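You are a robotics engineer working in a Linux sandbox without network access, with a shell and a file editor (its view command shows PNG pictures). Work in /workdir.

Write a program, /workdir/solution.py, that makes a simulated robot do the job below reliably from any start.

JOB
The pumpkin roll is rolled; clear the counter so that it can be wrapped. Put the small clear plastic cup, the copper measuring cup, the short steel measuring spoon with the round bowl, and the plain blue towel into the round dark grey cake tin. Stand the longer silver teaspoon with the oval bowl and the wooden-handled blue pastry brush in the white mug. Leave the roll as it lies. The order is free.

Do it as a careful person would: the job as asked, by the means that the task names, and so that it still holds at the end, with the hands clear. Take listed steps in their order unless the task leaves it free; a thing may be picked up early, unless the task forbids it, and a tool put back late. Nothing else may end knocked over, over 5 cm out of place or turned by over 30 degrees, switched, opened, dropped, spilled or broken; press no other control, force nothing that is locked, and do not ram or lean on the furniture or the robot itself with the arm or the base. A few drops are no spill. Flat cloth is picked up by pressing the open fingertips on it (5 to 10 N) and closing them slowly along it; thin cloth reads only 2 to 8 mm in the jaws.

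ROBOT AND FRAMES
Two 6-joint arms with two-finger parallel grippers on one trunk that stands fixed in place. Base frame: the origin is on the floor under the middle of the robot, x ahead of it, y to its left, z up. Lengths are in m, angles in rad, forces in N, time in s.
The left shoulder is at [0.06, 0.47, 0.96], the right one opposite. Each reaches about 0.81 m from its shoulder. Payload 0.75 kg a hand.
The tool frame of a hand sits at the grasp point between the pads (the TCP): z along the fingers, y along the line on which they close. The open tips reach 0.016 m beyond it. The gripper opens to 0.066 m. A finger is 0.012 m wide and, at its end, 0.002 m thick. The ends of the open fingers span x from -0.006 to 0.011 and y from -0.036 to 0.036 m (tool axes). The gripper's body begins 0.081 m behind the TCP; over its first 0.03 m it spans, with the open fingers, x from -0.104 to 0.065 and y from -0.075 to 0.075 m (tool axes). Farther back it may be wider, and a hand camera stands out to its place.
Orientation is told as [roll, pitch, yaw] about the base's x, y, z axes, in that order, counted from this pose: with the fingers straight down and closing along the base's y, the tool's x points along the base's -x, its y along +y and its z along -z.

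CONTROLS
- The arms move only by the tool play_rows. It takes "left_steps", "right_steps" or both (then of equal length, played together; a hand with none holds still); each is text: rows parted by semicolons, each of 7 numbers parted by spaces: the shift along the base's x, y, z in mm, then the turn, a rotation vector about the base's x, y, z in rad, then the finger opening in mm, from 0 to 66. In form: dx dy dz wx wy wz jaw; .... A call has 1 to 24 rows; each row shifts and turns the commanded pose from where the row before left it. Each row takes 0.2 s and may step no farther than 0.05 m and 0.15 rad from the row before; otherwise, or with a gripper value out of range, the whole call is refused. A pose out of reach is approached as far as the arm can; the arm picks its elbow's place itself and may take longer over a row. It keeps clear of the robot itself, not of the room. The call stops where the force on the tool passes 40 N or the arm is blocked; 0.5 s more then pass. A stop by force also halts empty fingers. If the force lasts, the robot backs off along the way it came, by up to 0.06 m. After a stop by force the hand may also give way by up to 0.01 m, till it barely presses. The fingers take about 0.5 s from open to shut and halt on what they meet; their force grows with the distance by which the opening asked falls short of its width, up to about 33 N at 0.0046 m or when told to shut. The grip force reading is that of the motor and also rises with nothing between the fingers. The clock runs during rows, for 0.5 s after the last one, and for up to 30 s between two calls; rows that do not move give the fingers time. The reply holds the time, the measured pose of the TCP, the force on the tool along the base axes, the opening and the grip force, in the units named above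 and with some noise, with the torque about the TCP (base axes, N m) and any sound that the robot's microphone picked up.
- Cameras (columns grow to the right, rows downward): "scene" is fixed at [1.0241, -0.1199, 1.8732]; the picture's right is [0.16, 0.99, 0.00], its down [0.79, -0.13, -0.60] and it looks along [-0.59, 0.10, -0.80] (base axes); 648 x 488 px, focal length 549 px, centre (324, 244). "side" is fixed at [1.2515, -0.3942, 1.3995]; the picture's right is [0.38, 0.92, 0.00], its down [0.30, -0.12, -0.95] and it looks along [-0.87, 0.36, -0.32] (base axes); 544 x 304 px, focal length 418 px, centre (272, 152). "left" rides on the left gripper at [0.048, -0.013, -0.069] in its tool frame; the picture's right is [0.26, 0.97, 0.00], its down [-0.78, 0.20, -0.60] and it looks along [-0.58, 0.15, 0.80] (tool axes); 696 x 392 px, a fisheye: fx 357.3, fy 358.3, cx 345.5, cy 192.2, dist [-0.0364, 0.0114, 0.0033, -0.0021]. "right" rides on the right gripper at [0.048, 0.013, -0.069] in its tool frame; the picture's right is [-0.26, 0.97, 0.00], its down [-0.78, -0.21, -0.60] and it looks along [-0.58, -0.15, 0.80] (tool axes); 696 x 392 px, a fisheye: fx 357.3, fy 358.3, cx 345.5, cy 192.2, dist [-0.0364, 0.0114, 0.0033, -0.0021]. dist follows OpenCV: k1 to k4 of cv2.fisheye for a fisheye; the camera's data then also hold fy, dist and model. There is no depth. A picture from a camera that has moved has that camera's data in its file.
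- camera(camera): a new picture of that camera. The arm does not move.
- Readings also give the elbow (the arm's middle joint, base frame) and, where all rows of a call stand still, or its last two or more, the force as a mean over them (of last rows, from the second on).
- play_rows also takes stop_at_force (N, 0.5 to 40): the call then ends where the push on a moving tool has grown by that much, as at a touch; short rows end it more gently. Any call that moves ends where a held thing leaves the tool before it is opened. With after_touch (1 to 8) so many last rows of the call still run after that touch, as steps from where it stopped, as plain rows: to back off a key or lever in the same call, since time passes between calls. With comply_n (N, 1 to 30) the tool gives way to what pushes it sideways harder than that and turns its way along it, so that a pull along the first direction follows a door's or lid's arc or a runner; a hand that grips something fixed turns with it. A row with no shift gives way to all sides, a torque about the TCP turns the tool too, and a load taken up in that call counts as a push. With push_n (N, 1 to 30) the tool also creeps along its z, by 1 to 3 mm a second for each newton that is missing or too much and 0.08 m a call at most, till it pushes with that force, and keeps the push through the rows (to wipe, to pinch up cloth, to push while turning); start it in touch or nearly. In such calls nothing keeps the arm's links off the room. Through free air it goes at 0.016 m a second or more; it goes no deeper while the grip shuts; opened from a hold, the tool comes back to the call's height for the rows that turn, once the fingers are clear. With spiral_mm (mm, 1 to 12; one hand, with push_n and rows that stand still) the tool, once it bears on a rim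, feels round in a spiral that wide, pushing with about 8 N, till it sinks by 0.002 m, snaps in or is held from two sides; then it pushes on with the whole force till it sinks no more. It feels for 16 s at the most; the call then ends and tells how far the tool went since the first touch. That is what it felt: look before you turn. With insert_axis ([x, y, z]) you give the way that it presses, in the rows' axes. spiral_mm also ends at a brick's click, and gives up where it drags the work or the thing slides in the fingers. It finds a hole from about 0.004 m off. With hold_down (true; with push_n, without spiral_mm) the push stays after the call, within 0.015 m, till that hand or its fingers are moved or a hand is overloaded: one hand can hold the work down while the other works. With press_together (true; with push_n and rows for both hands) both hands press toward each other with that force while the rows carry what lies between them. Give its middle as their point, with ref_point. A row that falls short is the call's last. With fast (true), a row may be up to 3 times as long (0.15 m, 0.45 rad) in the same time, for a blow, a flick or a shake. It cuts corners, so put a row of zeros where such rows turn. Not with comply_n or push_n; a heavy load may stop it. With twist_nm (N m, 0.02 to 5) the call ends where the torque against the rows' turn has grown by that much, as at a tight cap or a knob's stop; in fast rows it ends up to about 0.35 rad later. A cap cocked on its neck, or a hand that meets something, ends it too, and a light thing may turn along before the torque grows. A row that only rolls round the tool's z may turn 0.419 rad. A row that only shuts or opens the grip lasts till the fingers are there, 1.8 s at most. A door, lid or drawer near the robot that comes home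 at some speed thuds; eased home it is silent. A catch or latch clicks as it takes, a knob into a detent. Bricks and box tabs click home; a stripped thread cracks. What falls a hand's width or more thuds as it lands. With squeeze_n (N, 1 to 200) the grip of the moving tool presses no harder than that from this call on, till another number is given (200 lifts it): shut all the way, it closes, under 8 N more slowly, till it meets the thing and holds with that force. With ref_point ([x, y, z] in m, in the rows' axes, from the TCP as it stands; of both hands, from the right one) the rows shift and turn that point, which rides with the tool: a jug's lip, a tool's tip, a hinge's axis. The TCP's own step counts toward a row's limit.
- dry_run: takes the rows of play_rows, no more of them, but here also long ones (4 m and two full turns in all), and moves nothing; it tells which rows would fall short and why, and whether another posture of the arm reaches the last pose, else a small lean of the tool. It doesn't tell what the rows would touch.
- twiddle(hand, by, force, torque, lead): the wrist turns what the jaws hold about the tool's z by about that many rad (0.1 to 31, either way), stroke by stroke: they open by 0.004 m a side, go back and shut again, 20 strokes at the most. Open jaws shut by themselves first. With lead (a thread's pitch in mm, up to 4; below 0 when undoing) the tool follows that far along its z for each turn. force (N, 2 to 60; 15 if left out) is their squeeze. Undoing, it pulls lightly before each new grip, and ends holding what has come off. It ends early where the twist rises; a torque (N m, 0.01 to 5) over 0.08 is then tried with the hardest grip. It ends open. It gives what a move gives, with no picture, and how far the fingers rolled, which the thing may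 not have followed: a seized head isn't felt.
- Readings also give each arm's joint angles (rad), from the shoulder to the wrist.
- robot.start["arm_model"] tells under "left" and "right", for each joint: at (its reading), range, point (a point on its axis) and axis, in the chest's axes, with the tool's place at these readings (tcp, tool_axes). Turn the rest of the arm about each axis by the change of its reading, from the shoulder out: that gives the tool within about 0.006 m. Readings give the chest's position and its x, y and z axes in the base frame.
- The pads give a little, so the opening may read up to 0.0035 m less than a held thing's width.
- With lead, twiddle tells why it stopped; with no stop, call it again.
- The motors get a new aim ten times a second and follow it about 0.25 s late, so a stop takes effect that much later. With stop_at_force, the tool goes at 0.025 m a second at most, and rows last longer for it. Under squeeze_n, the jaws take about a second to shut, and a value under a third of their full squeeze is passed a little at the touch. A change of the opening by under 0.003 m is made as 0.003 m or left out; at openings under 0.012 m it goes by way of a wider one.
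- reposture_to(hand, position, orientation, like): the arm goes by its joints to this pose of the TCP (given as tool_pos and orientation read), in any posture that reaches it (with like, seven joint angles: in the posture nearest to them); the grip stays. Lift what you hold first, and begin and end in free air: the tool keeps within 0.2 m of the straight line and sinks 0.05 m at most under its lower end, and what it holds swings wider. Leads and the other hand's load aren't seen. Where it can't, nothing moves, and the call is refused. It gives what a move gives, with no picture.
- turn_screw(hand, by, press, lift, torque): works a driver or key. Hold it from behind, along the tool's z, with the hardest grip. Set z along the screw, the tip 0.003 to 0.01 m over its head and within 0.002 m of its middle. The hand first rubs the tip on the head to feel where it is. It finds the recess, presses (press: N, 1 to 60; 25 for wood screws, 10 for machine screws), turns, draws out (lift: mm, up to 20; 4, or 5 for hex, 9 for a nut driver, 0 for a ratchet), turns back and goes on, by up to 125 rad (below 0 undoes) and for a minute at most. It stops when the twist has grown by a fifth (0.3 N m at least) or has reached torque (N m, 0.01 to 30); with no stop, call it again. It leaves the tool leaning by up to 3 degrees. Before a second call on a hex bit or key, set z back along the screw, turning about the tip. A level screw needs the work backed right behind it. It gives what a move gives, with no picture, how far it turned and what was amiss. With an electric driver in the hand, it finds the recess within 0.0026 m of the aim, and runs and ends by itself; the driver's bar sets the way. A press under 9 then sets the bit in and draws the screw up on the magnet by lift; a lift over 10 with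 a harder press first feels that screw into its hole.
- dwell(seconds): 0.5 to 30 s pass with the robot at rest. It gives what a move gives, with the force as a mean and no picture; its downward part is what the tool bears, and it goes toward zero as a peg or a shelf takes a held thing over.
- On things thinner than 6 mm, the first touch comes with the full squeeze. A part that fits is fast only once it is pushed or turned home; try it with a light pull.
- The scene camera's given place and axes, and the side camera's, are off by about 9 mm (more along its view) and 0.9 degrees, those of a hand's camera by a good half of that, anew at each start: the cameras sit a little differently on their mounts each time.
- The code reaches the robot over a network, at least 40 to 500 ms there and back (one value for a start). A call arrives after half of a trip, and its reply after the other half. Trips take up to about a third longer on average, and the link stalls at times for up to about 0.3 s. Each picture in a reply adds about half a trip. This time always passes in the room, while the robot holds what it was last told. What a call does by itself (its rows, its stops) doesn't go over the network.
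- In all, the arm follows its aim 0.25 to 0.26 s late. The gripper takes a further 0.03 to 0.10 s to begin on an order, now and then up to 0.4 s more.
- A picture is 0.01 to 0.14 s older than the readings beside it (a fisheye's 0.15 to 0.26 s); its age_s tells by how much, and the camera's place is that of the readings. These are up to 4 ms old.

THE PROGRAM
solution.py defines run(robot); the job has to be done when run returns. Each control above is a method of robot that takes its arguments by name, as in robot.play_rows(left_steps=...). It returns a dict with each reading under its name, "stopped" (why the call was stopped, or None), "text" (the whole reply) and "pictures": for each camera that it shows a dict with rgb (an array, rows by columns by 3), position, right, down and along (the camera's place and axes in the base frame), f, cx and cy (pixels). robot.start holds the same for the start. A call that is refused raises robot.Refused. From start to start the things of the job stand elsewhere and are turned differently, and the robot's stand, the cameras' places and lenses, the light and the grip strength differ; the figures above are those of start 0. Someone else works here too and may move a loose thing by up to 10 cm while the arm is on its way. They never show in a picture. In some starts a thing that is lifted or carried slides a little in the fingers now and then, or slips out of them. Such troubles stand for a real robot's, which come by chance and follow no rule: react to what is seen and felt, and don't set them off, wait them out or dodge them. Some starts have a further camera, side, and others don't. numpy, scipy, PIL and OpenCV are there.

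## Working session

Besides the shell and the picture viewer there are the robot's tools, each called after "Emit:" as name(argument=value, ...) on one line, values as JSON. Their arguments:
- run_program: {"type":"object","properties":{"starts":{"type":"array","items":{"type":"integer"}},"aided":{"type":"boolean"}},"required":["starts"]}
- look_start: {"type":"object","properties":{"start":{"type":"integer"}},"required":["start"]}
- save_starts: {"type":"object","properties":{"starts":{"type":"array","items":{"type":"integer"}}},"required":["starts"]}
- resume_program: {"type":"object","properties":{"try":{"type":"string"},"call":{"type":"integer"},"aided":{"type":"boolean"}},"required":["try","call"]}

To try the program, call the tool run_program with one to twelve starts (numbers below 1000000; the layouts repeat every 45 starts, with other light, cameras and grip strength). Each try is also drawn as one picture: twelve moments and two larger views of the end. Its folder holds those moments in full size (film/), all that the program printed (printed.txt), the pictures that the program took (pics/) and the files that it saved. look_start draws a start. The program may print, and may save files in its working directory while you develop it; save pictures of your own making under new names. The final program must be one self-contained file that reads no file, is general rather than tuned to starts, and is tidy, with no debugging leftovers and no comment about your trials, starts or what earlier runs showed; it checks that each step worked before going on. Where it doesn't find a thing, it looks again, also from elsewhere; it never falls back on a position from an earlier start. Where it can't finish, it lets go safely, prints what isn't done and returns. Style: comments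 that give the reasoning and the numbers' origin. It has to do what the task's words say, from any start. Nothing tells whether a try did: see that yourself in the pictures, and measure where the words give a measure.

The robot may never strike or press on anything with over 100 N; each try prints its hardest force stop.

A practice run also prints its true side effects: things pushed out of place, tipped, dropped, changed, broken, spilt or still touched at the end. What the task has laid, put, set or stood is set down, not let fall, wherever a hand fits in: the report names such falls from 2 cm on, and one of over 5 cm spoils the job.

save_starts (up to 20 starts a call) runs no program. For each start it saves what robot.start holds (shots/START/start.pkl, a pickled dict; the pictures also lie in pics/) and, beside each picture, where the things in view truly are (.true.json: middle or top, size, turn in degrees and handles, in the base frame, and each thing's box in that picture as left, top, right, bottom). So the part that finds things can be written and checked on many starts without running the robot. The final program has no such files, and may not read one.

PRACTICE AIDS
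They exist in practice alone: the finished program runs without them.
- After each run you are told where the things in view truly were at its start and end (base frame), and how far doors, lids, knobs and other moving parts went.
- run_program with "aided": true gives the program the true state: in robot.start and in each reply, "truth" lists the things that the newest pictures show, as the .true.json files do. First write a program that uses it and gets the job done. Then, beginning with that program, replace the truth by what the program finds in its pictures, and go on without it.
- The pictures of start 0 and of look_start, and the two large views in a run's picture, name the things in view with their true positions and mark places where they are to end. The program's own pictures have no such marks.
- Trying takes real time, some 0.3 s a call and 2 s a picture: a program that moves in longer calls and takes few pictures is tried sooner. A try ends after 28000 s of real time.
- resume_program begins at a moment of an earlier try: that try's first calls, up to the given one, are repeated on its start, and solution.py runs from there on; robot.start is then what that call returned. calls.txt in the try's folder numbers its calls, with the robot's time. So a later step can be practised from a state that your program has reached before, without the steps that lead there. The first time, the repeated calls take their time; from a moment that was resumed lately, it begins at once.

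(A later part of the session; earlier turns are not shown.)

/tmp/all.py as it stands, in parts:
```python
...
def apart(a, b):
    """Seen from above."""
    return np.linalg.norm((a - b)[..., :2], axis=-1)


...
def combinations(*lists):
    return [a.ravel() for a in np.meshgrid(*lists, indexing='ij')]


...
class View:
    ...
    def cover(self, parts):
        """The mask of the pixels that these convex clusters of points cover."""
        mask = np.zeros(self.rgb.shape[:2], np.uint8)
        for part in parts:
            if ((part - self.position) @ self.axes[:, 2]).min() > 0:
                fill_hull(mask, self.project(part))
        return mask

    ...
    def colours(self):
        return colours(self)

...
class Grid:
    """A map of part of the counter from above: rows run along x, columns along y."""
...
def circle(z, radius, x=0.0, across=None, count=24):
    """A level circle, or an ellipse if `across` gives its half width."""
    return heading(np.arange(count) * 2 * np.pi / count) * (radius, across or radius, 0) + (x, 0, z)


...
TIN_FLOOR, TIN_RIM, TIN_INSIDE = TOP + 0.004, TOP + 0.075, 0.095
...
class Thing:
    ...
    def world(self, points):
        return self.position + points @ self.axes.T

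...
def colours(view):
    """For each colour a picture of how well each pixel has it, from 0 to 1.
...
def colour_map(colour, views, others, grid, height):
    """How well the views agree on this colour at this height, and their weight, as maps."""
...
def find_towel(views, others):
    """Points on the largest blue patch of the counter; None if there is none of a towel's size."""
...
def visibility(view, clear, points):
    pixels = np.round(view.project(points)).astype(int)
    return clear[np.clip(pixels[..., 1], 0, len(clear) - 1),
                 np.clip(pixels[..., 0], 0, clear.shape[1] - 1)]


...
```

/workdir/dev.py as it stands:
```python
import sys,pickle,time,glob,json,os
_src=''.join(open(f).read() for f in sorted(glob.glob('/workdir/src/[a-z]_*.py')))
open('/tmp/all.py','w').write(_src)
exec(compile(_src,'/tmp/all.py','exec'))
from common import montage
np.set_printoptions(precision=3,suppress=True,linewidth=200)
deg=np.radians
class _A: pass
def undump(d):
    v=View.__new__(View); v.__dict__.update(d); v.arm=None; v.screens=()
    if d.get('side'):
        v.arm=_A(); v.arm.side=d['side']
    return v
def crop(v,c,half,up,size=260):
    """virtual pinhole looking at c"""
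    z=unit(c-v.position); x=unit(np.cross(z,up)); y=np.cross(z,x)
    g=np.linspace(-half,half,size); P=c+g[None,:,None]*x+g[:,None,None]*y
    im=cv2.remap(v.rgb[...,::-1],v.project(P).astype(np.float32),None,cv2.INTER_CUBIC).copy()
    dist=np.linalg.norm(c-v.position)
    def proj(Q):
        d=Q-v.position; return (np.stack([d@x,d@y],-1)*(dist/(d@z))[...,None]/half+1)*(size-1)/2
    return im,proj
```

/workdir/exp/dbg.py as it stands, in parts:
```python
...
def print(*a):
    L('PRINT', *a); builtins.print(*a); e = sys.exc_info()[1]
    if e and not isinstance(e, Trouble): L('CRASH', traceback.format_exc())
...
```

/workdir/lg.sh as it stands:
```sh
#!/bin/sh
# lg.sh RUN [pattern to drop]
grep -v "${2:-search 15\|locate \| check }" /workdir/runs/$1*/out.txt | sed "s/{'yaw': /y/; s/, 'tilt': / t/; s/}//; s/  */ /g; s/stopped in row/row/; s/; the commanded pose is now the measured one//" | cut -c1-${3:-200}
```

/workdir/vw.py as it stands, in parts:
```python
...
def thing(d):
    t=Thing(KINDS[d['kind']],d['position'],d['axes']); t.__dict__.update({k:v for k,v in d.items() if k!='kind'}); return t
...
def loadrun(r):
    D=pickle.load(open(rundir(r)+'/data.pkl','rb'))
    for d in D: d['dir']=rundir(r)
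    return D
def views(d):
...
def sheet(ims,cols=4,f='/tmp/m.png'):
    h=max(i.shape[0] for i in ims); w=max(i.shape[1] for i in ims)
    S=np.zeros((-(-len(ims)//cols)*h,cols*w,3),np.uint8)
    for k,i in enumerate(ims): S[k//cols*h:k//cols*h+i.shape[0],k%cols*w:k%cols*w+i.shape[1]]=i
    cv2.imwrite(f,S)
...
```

Emit:
run_program(starts=[15,34,35,36], aided=true)

```text
start 15: the program ran to its end; ended at 653 s after 286 calls; force stops 0; side effects: none; picture: runs/019_start15/film.png
truly, at the start (base frame, m): small clear cup middle [0.545, -0.033, 0.936], turned 132.0 degrees; cake tin middle [0.455, 0.15, 0.947], turned 90.0 degrees; copper measuring cup middle [0.568, -0.071, 0.925], turned 78.0 degrees; steel measuring spoon middle [0.45, -0.016, 0.917], turned 90.0 degrees; plain tea towel middle [0.469, 0.36, 0.912], its own corners [[0.571, 0.279, 0.91], [0.572, 0.285, 0.912], [0.564, 0.283, 0.914], [0.562, 0.281, 0.916]], 26% lying open; teaspoon middle [0.35, -0.07, 0.917], turned -180.0 degrees; mug middle [0.566, -0.212, 0.957], turned -152.0 degrees; pastry brush middle [0.38, -0.14, 0.916], turned 180.0 degrees; pumpkin roll middle [0.48, 0.531, 0.945]; steel handled bowl middle [0.428, 0.7, 0.984], turned -110.0 degrees; right sink cover middle [0.57, 0.453, 0.903], turned 90.0 degrees; dial middle [0.51, -0.46, 0.958], turned to 0.0 degrees (shut 0.0, open 355.0); kitchen timer middle [0.51, -0.46, 0.927], turned 100.0 degrees
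truly, at the end (base frame, m): small clear cup middle [0.512, 0.123, 0.939], turned 164.0 degrees; cake tin middle [0.455, 0.15, 0.947], turned 90.0 degrees; copper measuring cup middle [0.425, 0.111, 0.929], turned -15.0 degrees; steel measuring spoon middle [0.483, 0.195, 0.921], turned -1.0 degrees; plain tea towel middle [0.467, 0.152, 0.94], its own corners [[0.4, 0.148, 0.922], [0.402, 0.147, 0.923], [0.4, 0.15, 0.925], [0.395, 0.151, 0.927]], 9% lying open; teaspoon middle [0.591, -0.208, 0.975], turned 177.0 degrees; mug middle [0.566, -0.212, 0.957], turned -152.0 degrees; pastry brush middle [0.552, -0.209, 1.006], turned -149.0 degrees; dial middle [0.51, -0.46, 0.958], turned to 0.0 degrees (shut 0.0, open 355.0); pumpkin roll middle [0.48, 0.531, 0.945]; kitchen timer middle [0.51, -0.46, 0.927], turned 100.0 degrees; steel handled bowl middle [0.428, 0.7, 0.984], turned -110.0 degrees; right sink cover middle [0.57, 0.453, 0.903], turned 90.0 degrees; kitchen scale middle [0.59, -0.61, 0.919], turned 90.0 degrees; pill vial cap middle [0.7, -0.4, 0.984], turned 90.0 degrees
truly, parts that move: dial turns from 0 (shut) to 355 (open) degrees: 0 at the start, 0 to 0 on the way, 0 at the end; kitchen scale tare button slides from 0 (shut) to 2 (open) mm: -0 at the start, -0 to -0 on the way, -0 at the end; tap lever turns from 0 (shut) to 55 (open) degrees: 0 at the start, 0 to 0 on the way, 0 at the end
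the fingers missed the pastry brush
The counter is cleared.

start 34: the program ran to its end; ended at 583 s after 290 calls; force stops 0; side effects: none; picture: runs/019_start34/film.png
truly, at the start (base frame, m): small clear cup middle [0.645, 0.117, 0.936], turned 132.0 degrees; cake tin middle [0.555, 0.3, 0.947], turned 90.0 degrees; copper measuring cup middle [0.668, 0.079, 0.925], turned 78.0 degrees; steel measuring spoon middle [0.55, 0.134, 0.917], turned 90.0 degrees; plain tea towel middle [0.569, 0.51, 0.912], its own corners [[0.671, 0.429, 0.91], [0.672, 0.435, 0.912], [0.664, 0.433, 0.914], [0.662, 0.431, 0.916]], 26% lying open; teaspoon middle [0.45, 0.08, 0.917], turned -180.0 degrees; mug middle [0.657, -0.111, 0.957], turned 177.0 degrees; pastry brush middle [0.477, 0.031, 0.916], turned -179.0 degrees; dial middle [0.61, -0.31, 0.958], turned to 0.0 degrees (shut 0.0, open 355.0); kitchen timer middle [0.61, -0.31, 0.927], turned 100.0 degrees; stand mixer speed dial middle [0.675, -0.667, 1.198], turned to 0.0 degrees (shut 0.0, open 120.0)
truly, at the end (base frame, m): small clear cup middle [0.615, 0.29, 0.939], turned 165.0 degrees; cake tin middle [0.555, 0.3, 0.947], turned 90.0 degrees; copper measuring cup middle [0.542, 0.251, 0.929], turned 13.0 degrees; steel measuring spoon middle [0.565, 0.345, 0.921], turned -167.0 degrees; plain tea towel middle [0.559, 0.299, 0.941], its own corners [[0.5, 0.27, 0.919], [0.502, 0.269, 0.92], [0.505, 0.263, 0.916], [0.523, 0.243, 0.955]], 10% lying open; teaspoon middle [0.66, -0.122, 0.977], turned 13.0 degrees; mug middle [0.657, -0.111, 0.957], turned 177.0 degrees; pastry brush middle [0.646, -0.112, 1.007], turned -168.0 degrees; dial middle [0.61, -0.31, 0.958], turned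 to 0.0 degrees (shut 0.0, open 355.0); kitchen timer middle [0.61, -0.31, 0.927], turned 100.0 degrees; pumpkin roll middle [0.58, 0.681, 0.945]
truly, parts that move: dial turns from 0 (shut) to 355 (open) degrees: 0 at the start, 0 to 0 on the way, 0 at the end; stand mixer speed dial turns from 0 (shut) to 120 (open) degrees: 0 at the start, 0 to 0 on the way, 0 at the end; kitchen scale tare button slides from 0 (shut) to 2 (open) mm: -0 at the start, -0 to -0 on the way, -0 at the end; oven dial turns from 0 (shut) to 240 (open) degrees: -0 at the start, -0 to -0 on the way, -0 at the end; tap lever turns from 0 (shut) to 55 (open) degrees: 0 at the start, 0 to 0 on the way, 0 at the end
The counter is cleared.

start 35: the program ran to its end; ended at 491 s after 246 calls; force stops 0; side effects: none; picture: runs/019_start35/film.png
truly, at the start (base frame, m): small clear cup middle [0.595, 0.067, 0.936], turned 132.0 degrees; cake tin middle [0.505, 0.25, 0.947], turned 90.0 degrees; copper measuring cup middle [0.618, 0.029, 0.925], turned 78.0 degrees; steel measuring spoon middle [0.5, 0.084, 0.917], turned 90.0 degrees; plain tea towel middle [0.519, 0.46, 0.912], its own corners [[0.621, 0.379, 0.91], [0.622, 0.385, 0.912], [0.614, 0.383, 0.914], [0.612, 0.381, 0.916]], 26% lying open; teaspoon middle [0.397, 0.071, 0.917], turned 6.0 degrees; mug middle [0.604, -0.148, 0.957], turned -74.0 degrees; pastry brush middle [0.43, -0.04, 0.916], turned 180.0 degrees; dial middle [0.56, -0.36, 0.958], turned to 0.0 degrees (shut 0.0, open 355.0); kitchen timer middle [0.56, -0.36, 0.927], turned 100.0 degrees; stand mixer speed dial middle [0.625, -0.717, 1.198], turned to 0.0 degrees (shut 0.0, open 120.0); kitchen scale middle [0.64, -0.51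, 0.919], turned 90.0 degrees
truly, at the end (base frame, m): small clear cup middle [0.544, 0.22, 0.932], turned 60.0 degrees; cake tin middle [0.505, 0.25, 0.947], turned 90.0 degrees; copper measuring cup middle [0.485, 0.201, 0.929], turned 6.0 degrees; steel measuring spoon middle [0.488, 0.286, 0.917], turned -138.0 degrees; plain tea towel middle [0.508, 0.244, 0.94], its own corners [[0.591, 0.232, 0.914], [0.59, 0.255, 0.914], [0.584, 0.264, 0.914], [0.585, 0.297, 0.914]], 12% lying open; teaspoon middle [0.58, -0.138, 0.979], turned 29.0 degrees; mug middle [0.604, -0.148, 0.957], turned -74.0 degrees; pastry brush middle [0.574, -0.115, 1.004], turned 157.0 degrees; dial middle [0.56, -0.36, 0.958], turned to 0.0 degrees (shut 0.0, open 355.0); kitchen timer middle [0.56, -0.36, 0.927], turned 100.0 degrees; pumpkin roll middle [0.53, 0.631, 0.945]; right sink cover middle [0.62, 0.553, 0.903], turned 90.0 degrees; kitchen scale middle [0.64, -0.51, 0.919], turned 90.0 degrees; left sink cover middle [0.619, 0.257, 0.903], turned 90.0 degrees
truly, parts that move: dial turns from 0 (shut) to 355 (open) degrees: 0 at the start, 0 to 0 on the way, 0 at the end; stand mixer speed dial turns from 0 (shut) to 120 (open) degrees: 0 at the start, 0 to 0 on the way, 0 at the end; kitchen scale tare button slides from 0 (shut) to 2 (open) mm: -0 at the start, -0 to -0 on the way, -0 at the end; tap lever turns from 0 (shut) to 55 (open) degrees: 0 at the start, 0 to 0 on the way, 0 at the end
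The counter is cleared.

start 36: the program ran to its end; ended at 897 s after 444 calls; force stops 0; side effects: none; picture: runs/019_start36/film.png
truly, at the start (base frame, m): small clear cup middle [0.645, 0.117, 0.936], turned 132.0 degrees; cake tin middle [0.555, 0.3, 0.947], turned 90.0 degrees; copper measuring cup middle [0.668, 0.079, 0.925], turned 78.0 degrees; steel measuring spoon middle [0.55, 0.134, 0.917], turned 90.0 degrees; plain tea towel middle [0.569, 0.51, 0.912], its own corners [[0.671, 0.429, 0.91], [0.672, 0.435, 0.912], [0.664, 0.433, 0.914], [0.662, 0.431, 0.916]], 26% lying open; teaspoon middle [0.442, 0.12, 0.917], turned 142.0 degrees; mug middle [0.666, -0.085, 0.957], turned -97.0 degrees; pastry brush middle [0.48, 0.01, 0.916], turned 180.0 degrees; dial middle [0.61, -0.31, 0.958], turned to 0.0 degrees (shut 0.0, open 355.0); kitchen timer middle [0.61, -0.31, 0.927], turned 100.0 degrees; stand mixer speed dial middle [0.675, -0.667, 1.198], turned to 0.0 degrees (shut 0.0, open 120.0)
truly, at the end (base frame, m): small clear cup middle [0.633, 0.292, 0.931], turned -135.0 degrees; cake tin middle [0.555, 0.3, 0.947], turned 90.0 degrees; copper measuring cup middle [0.541, 0.237, 0.929], turned 12.0 degrees; steel measuring spoon middle [0.564, 0.36, 0.919], turned -176.0 degrees; plain tea towel middle [0.536, 0.298, 0.932], its own corners [[0.55, 0.325, 0.915], [0.539, 0.325, 0.915], [0.519, 0.345, 0.915], [0.504, 0.363, 0.917]], 12% lying open; teaspoon middle [0.656, -0.069, 0.976], turned 16.0 degrees; mug middle [0.666, -0.085, 0.957], turned -97.0 degrees; pastry brush middle [0.642, -0.053, 1.011], turned 170.0 degrees; dial middle [0.61, -0.31, 0.958], turned to 0.0 degrees (shut 0.0, open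 355.0); kitchen timer middle [0.61, -0.31, 0.927], turned 100.0 degrees; pumpkin roll middle [0.58, 0.681, 0.945]
truly, parts that move: dial turns from 0 (shut) to 355 (open) degrees: 0 at the start, 0 to 0 on the way, 0 at the end; stand mixer speed dial turns from 0 (shut) to 120 (open) degrees: 0 at the start, 0 to 0 on the way, 0 at the end; kitchen scale tare button slides from 0 (shut) to 2 (open) mm: -0 at the start, -0 to -0 on the way, -0 at the end
the measuring spoon is not seen in the cake tin
the towel is not all in the tin
the towel was not found
the towel is not all in the tin
the left arm stopped: stopped in row 14 (left hand): the held thing left the tool; the commanded pose is now the measured one
the left arm stopped: stopped in row 12 (left hand): the held thing left the tool; the commanded pose is now the measured one
the towel is not all in the tin
the left arm stopped: stopped in row 11 (left hand): the held thing left the tool; the commanded pose is now the measured one
Not put away: towel
```

```bash
cd /workdir; ./lg.sh 019_start36 'search 15\|locate \| check ' 170 | awk '/=== stow measuring/{p=1} p' | grep -v "search 1 " | head -90
```

```text
[107 229s] === stow measuring spoon
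[114 242s] search 3 measuring spoon [551. 113.5 917. ] yaw 89 rest 0 sc 0.57 seen 2.04 ['0.26', '0.06'] TRUE@114 [550. 134. 917.] y90.0 t0 1s
[114 242s] direct 8.9 ('left', 'tilt 19 cost 6.0 open 28', 'x 0.033', 'drop', 'tilt 9 cost 2.9 open 20') 1s
[122 257s] reach miss [-0.7 -1. 0.7] turn [-0.2 0.1 -0. ] F [ 7.7 -3.7 10.6]
[123 258s] shut opening 7.0 grip 32.9
[124 260s] lifted opening 7.0
[124 260s] drop tilt 9 cost 2.8 open 20 [554.5 343.7 938.9] lean 80 end 1
[129 275s] reach miss [-0.4 -0.6 -1.3] turn [-0.1 0.3 0.3] F [ 2.5 -0.2 6. ]
[129 275s] let go at opening 7.0
[136 285s] search 2 measuring spoon [529.5 345. 921. ] yaw 353 rest 0 sc 0.22 seen 1.19 ['0.20', '0.20'] TRUE@136 [561. 343. 921.] y-164.0 t0 0s
[136 285s] PRINT the measuring spoon is not seen in the cake tin
[136 285s] === stow measuring spoon
[145 301s] search 3 measuring spoon [467.3 384.9 917. ] yaw 222 rest 1 sc 0.40 seen 0.28 ['0.22', '0.14'] TRUE@145 [561. 343. 921.] y-164.0 t0 1s
[145 301s] search 3 measuring spoon [585. 352.5 921. ] yaw 196 rest 0 sc 0.39 seen 2.03 ['0.24', '0.22'] TRUE@145 [561. 343. 921.] y-164.0 t0 1s
[145 301s] === stow teaspoon
[152 313s] search 3 teaspoon [407. 151.5 914.5] yaw 321 rest 0 sc 0.58 seen 2.10 ['0.30'] TRUE@152 [442. 120. 917.] y142.0 t0 1s
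[152 313s] direct inf None 0s
[154 318s] relay 4.7 ('left', 'tilt 2 cost 0.8 open 27', 'teaspoon [447.2 198.1 914.5] yaw -97 rest 0') 3s
[161 331s] reach miss [-0.3 -1.3 1.3] turn [-0.1 -0.3 -0.2] F [ 1.9 -1.8 5.8]
[162 332s] shut opening 4.4 grip 32.6
[163 334s] lifted opening 4.4
[167 341s] reach miss [ 0.4 -1.7 0.3] turn [-0.2 -0.3 -0.1] F [ 2.7 -2.6 6.5]
[167 341s] let go at opening 4.4
[169 344s] === stow teaspoon
[176 354s] search 3 teaspoon [449.2 198.1 914.5] yaw 262 rest 0 sc 0.56 seen 2.05 ['0.25', '0.17'] TRUE@176 [441. 149. 917.] y82.0 t0 2s
[176 354s] direct 3.5 ('right', 'tilt 37 cost 2.4 open 27', 'x 0.100', 'drop', 'tilt 70 cost 1.2 open 23') 1s
[184 373s] reach miss [ 0.6 -0.2 1.2] turn [ 0. 0.1 -0. ] F [-15.2 -20. 0.9]
[185 374s] shut opening 7.9 grip 32.7
[186 376s] lifted opening 7.9
[186 376s] drop tilt 68 cost 1.1 open 23 [ 633.4 -73.3 1039.7] lean 24 end 1
[193 392s] drop tilt 68 cost 1.1 open 23 [ 632.7 -72.6 1039.3] lean 25 end 1
[197 396s] in hand teaspoon [ 654.1 -63.1 1043.7] sc 0.41 seen 0.71 shift [ 1.1 0. -1.1] turn [ 0. 0.9 -0. ] TRUE@197 [ 632. -70. 1086.] y7.0 t103 0s
[199 400s] reach miss [-0.5 -0.1 0. ] turn [-0.1 -0.2 0. ] F [3.2 1.6 5. ]
[199 400s] let go at opening 7.9
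[205 408s] standing teaspoon [667. -64.5 940. ] sc 0.22 seen 0.67 az 163 foot -15 [646.8 -58.7 977.1] TRUE@205 [651. -58. 980.] y-5.0 t69 1s
[205 408s] === stow pastry brush
[213 422s] search 3 pastry brush [408. 13. 915.5] yaw 0 rest 0 sc 0.48 seen 2.09 ['0.13'] TRUE@213 [480. 10. 916.] y180.0 t0 1s
[213 422s] direct 6.5 ('right', 'tilt 36 cost 1.7 open 44', 'x 0.055', 'drop', 'tilt 78 cost 4.7 open 40') 2s
[223 444s] reach miss [0.3 0.3 2.2] turn [ 0.3 -0.2 0. ] F [1.6 5.8 5.6]
[224 446s] shut opening 20.7 grip 33.1
[225 448s] lifted opening 20.7
[225 448s] drop tilt 79 cost 4.3 open 40 [ 627.6 -50.8 1035.6] lean 27 end -1
[232 463s] drop tilt 79 cost 4.3 open 40 [ 627.6 -50.8 1035.6] lean 27 end -1
[236 467s] in hand pastry brush [ 585.8 -38.1 1188.8] sc 0.47 seen 0.86 shift [ 0.3 0. -1.8] turn [-0. -0.9 0. ] TRUE@236 [ 618. -49. 1123.] y167.0 t115 0s
[238 472s] reach miss [-0.9 0.8 3.8] turn [-0. -0.4 0.3] F [0.9 2.8 5.8]
[238 472s] let go at opening 20.9
[244 478s] standing pastry brush [ 603. -42. 1072.5] sc 0.32 seen 0.60 az 169 foot -20 [ 632.3 -47.6 1024.7] TRUE@244 [ 642. -53. 1011.] y170.0 t116 2s
[244 478s] === audit
[248 492s] === towel
[252 503s] take the towel left tilt 0 cost 0.5 open 66 [568.2 516.5 936. ]
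[257 509s] towel lies True
[263 526s] lower the towel into the tin left tilt 21 cost 1.1 open 35 [552.9 308.2 967. ]
[267 536s] reach miss [1. 0.7 1.2] turn [-0.3 0. -0.1] F [ 1.9 -1.4 7.1]
[267 536s] let go at opening 4.8
[274 546s] towel cm2 [95.9 13.4] [0.562, 0.298, 0.942]
[274 546s] PRINT the towel is not all in the tin
[274 546s] === towel
[313 620s] PRINT the towel was not found
[313 620s] === towel
[317 624s] take the towel left tilt 21 cost 8.7 open 66 [ 561.4 309.7 1011. ]
[328 650s] lower the towel into the tin left tilt 18 cost 1.1 open 35 [548.1 305.1 969.2]
[333 665s] reach miss [-0.2 -0.8 1. ] turn [-0.1 -0.1 -0.2] F [20. -6.8 1.9]
[333 665s] let go at opening 5.9
[340 675s] towel cm2 [108.8 19.6] [0.529, 0.302, 0.945]
[340 675s] PRINT the towel is not all in the tin
[340 675s] === towel
[380 749s] take the towel left tilt 8 cost 3.0 open 66 [ 521.6 304.6 1011. ]
[388 772s] STOPPED row 14 (left hand): the held thing left the tool time: 771.8 left_tool_pos: [0.5293, 0.2863, 0.9396] left_orientation: [0.06, -0.175, -1.356] left_forc
[388 772s] PRINT the left arm stopped: row 14 (left hand): the held thing left the tool
[388 772s] === towel
[393 776s] take the towel left tilt 8 cost 2.4 open 66 [ 530. 303.2 1011. ]
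[401 797s] STOPPED row 12 (left hand): the held thing left the tool time: 796.7 left_tool_pos: [0.5503, 0.293, 0.94] left_orientation: [0.056, -0.209, -0.782] left_force:
[401 797s] PRINT the left arm stopped: row 12 (left hand): the held thing left the tool
[401 797s] === towel
[406 802s] take the towel left tilt 12 cost 3.9 open 66 [ 520.3 300.3 1011. ]
[417 836s] lower the towel into the tin left tilt 19 cost 1.1 open 35 [551.4 305.4 967.6]
[422 850s] reach miss [ 0.4 -0.5 -2.5] turn [0.2 0.2 0.1] F [-0.1 0.6 6.4]
[422 850s] let go at opening 5.7
[429 860s] towel cm2 [102.6 20.8] [0.535, 0.297, 0.94]
[429 860s] PRINT the towel is not all in the tin
[429 860s] === towel
[433 864s] take the towel left tilt 9 cost 3.2 open 66 [ 524.6 298.6 1011. ]
[442 891s] STOPPED row 11 (left hand): the held thing left the tool time: 891.4 left_tool_pos: [0.5392, 0.2854, 0.9389] left_orientation: [-0.066, 0.202, 2.021] left_forc
[442 891s] PRINT the left arm stopped: row 11 (left hand): the held thing left the tool
[444 897s] PRINT Not put away: towel
[444 897s] done cpu 117
```

View /workdir/runs/019_start36/film.png

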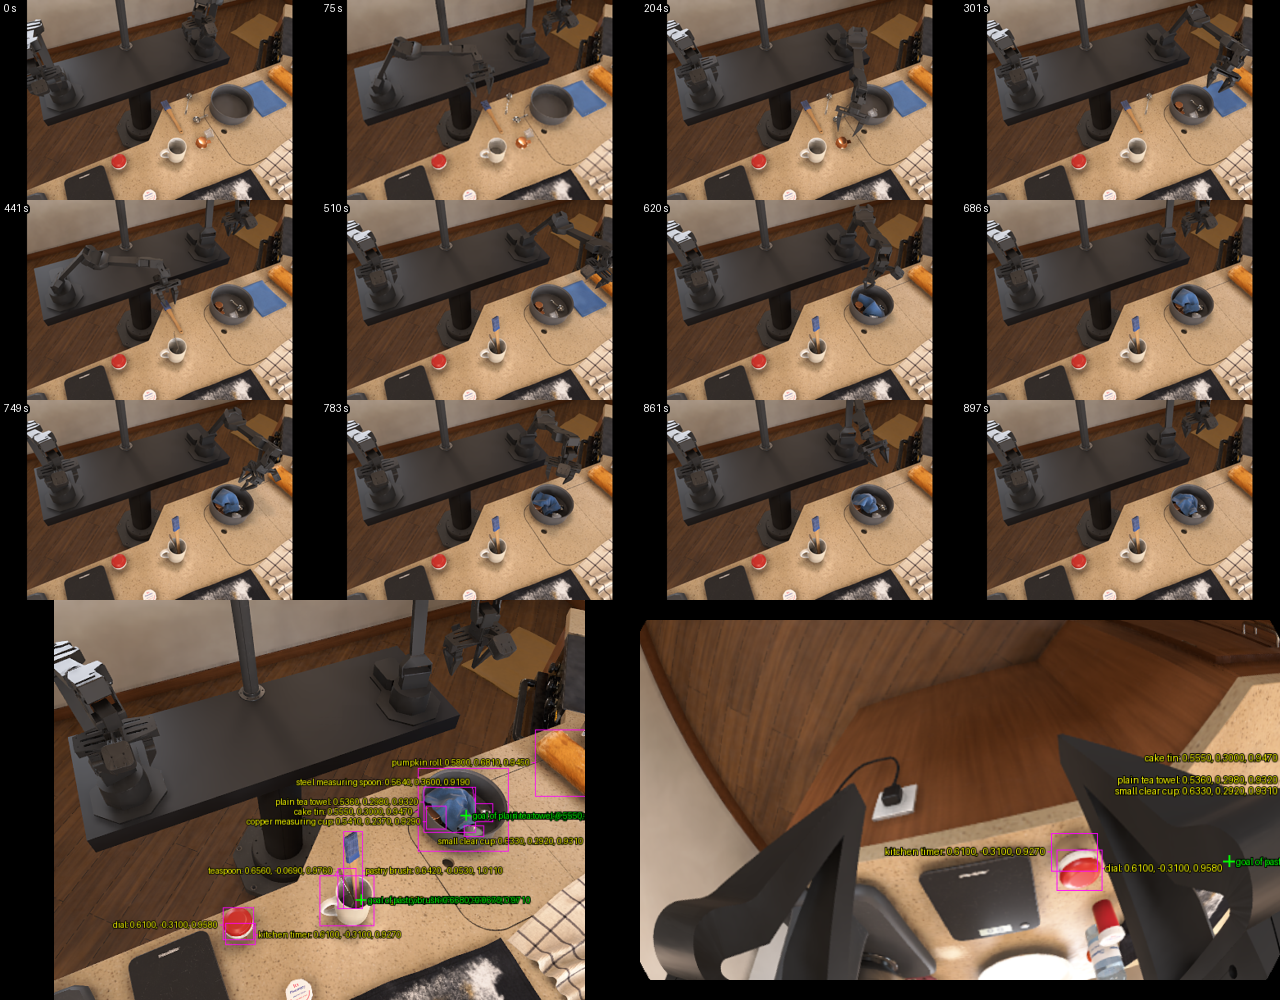

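```bash
cd /workdir && cat > t_tw.py <<'EOF'
from vw import *
D=loadrun('019_start36'); d=[d for d in D if d['tag']=='look' and d['n']==274][0]; V=views(d); T={k:thing(t) for k,t in d['things'].items()}; tin=T['cake tin']
grid = Grid(tin.middle - 0.25, tin.middle + 0.25, 0.002)
image, weights = colour_map('blue', V, [T['pastry brush']], grid, TIN_RIM)
ims=[cv2.resize(v.rgb[...,::-1],None,fx=.75,fy=.75) for v in V]+[np.uint8(np.dstack([image*(weights>.03),weights.clip(0,1)*.3,image*0])*255)]
sheet(ims,3)
EOF
python t_tw.py; ./lg.sh 019_start15 'search 15\|locate \| check ' 170 | awk '/=== stow pastry/{p=1} p' | grep -v "search 1 " | head -16
```

```text
[211 477s] === stow pastry brush
[218 490s] search 3 pastry brush [ 307.5 -141. 915.5] yaw 0 rest 0 sc 0.56 seen 2.06 [] TRUE@218 [ 380. -140. 916.] y180.0 t0 1s
[218 490s] direct 7.1 ('right', 'tilt 21 cost 0.8 open 44', 'x 0.055', 'drop', 'tilt 82 cost 6.4 open 40') 4s
[225 509s] reach miss [ 0.8 -0.1 3. ] turn [-0.2 -0.4 0.1] F [ 0.2 2.8 15.9]
[226 510s] shut opening 35.2 grip 30.3
[228 514s] PRINT the fingers missed the pastry brush
[228 514s] let go at opening 44.2
[229 515s] === stow pastry brush
[236 526s] search 3 pastry brush [ 391. -141. 915.5] yaw 356 rest 0 sc 0.51 seen 1.73 [] TRUE@236 [ 462. -145. 916.] y177.0 t0 1s
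[236 526s] direct 6.9 ('right', 'tilt 34 cost 0.9 open 44', 'x 0.055', 'drop', 'tilt 68 cost 6.0 open 40') 3s
[243 544s] reach miss [0.2 0.8 2.7] turn [-0.2 -0.1 -0. ] F [ 0. 3.1 13.9]
[244 546s] shut opening 21.1 grip 29.8
[245 548s] lifted opening 21.1
[245 548s] drop tilt 72 cost 5.4 open 40 [ 549.8 -209.7 1037.8] lean 22 end -1
[248 557s] drop tilt 71 cost 5.4 open 40 [ 549.9 -210.7 1038.2] lean 21 end -1
[250 560s] in hand pastry brush [ 518.6 -208.2 1191.3] sc 0.41 seen 0.29 shift [ 0. -0. -0.] turn [-0. 0. 0.] TRUE@250 [ 542. -202. 1122.] y-169.0 t105 0s
```

View /tmp/m.png

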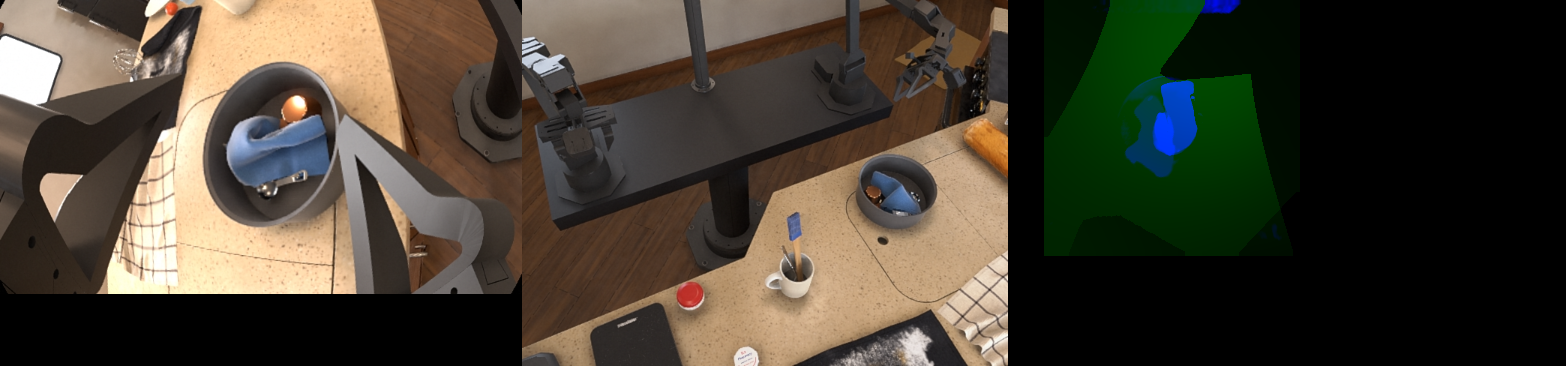

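```bash
cd /workdir && grep -h " check " runs/019_start15/out.txt | tail -8 | cut -c1-150; cat > t_bl.py <<'EOF'
from vw import *
for r in '017_start2 017_start6 017_start7 017_start9 018_start10 018_start19 018_start29 019_start15 019_start34 019_start35 019_start36'.split():
    D=loadrun(r); S=[d for d in D if d['tag']=='survey'][0]; T=[thing(t) for t in S['things'].values()]; V=views(S); tw=find_towel(V,T); tw=tw[apart(tw,tw.mean(0))<.07]
    o=r[4:]
    plate=np.stack(combinations(np.arange(-.05,.15,.01),np.arange(-.4,.4,.01),[.89]),-1)
    def st(v,p):
        m=visibility(v,v.clear,p)>0
        if m.sum()<30: return None
        return np.percentile(visibility(v,v.colours['warmth'],p[m]),[5,50,95]),np.median(visibility(v,v.colours['light'],p[m]))
    a=st(V[0],tw); b=st(V[0],plate); o+=' scene towel %s %.1f plate %s %.1f'%(np.round(a[0],2),a[1],np.round(b[0],2),b[1])
    h=[st(v,tw) for v in V[1:]]; h=[x[0][1] for x in h if x]; o+=' hand %s'%np.round([min(h),max(h)],2) if h else ''
    d=[d for d in D if d['tag']=='look'][-1]
    for v in views(d):
        tin=thing(d['things']['cake tin']); m=(v.cover([tin.world(circle(.075,.095))])&v.clear)>0; w=v.colours['warmth'][m]; w=w[w<-.55]
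        o+=' tin %s'%np.round(np.percentile(w,[50,80]),2) if len(w) else ''
    print(o,flush=True)
EOF
python t_bl.py
```

```text
[218  490s]   check 3 cake :0.47/0.45/5 mug:0.33/0.75/3 pastr:0.55/2.06/0
[223  504s]   check 2 cake :0.47/0.45/5 mug:0.39/0.44/4 pastr:0.52/0.65/2
[236  526s]   check 3 cake :0.47/0.45/5 mug:0.33/0.75/3 pastr:0.52/1.70/0
[241  540s]   check 2 cake :0.47/0.45/5 mug:0.39/0.44/4 pastr:0.46/0.57/3
[248  557s]   check 1 cake :0.46/0.45/5 mug:0.39/0.44/3
[263  592s]   check 2 cake :0.47/0.45/5 mug:0.34/0.37/3
[268  598s]   check 2 cake :0.47/0.45/5 mug:0.34/0.37/3
[276  633s]   check 1 cake :x mug:0.34/0.37/2
start2 scene towel [-1.13 -1.09 -1.05] -0.3 plate [-0.48 -0.45 -0.37] -0.6 hand [-0.62 -0.34] tin [-0.89 -0.71] tin [-1.02 -0.9 ]
start6 scene towel [-1.06 -1.02 -1.  ] -0.3 plate [-0.38 -0.3  -0.28] -0.8 hand [-1.03 -0.3 ] tin [-1.05 -0.8 ] tin [-0.93 -0.81]
start7 scene towel [-0.99 -0.91 -0.29] -0.2 plate [-0.34 -0.31 -0.27] -1.1 hand [-1.12 -0.3 ] tin [-0.95 -0.78] tin [-0.85 -0.72]
start9 scene towel [-0.95 -0.9  -0.29] -0.2 plate [-0.33 -0.29 -0.26] -1.2 hand [-1.12 -0.23] tin [-0.9 -0.7] tin [-0.9  -0.75]
start10 scene towel [-1.05 -1.03 -1.01] -0.4 plate [-0.5  -0.37 -0.3 ] -0.8 hand [-0.72 -0.5 ] tin [-0.9  -0.75] tin [-1.02 -0.94]
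start19 scene towel [-0.91 -0.89 -0.31] -0.2 plate [-0.32 -0.3  -0.26] -1.1 hand [-1.17 -0.33] tin [-0.99 -0.83] tin [-0.86 -0.75]
start29 scene towel [-1.11 -1.09 -1.06] -0.3 plate [-0.5  -0.36 -0.25] -0.8 hand [-1.14 -0.35] tin [-1.08 -0.91] tin [-0.93 -0.75]
start15 scene towel [-1.05 -1.01 -0.99] -0.3 plate [-0.39 -0.31 -0.28] -0.7 hand [-1.06 -0.33] tin [-0.98 -0.79] tin [-0.9  -0.71]
start34 scene towel [-0.96 -0.88 -0.33] -0.1 plate [-0.37 -0.32 -0.29] -1.0 hand [-0.86 -0.79] tin [-1.1  -0.95] tin [-1.   -0.77]
start35 scene towel [-1.08 -1.05 -1.03] -0.3 plate [-0.44 -0.38 -0.31] -0.9 hand [-1.13 -0.85] tin [-0.98 -0.83] tin [-1.02 -0.88]
start36 scene towel [-1.07 -1.02 -0.83] -0.2 plate [-0.47 -0.32 -0.29] -1.0 hand [-0.99 -0.67] tin [-0.94 -0.79] tin [-0.93 -0.74]
```

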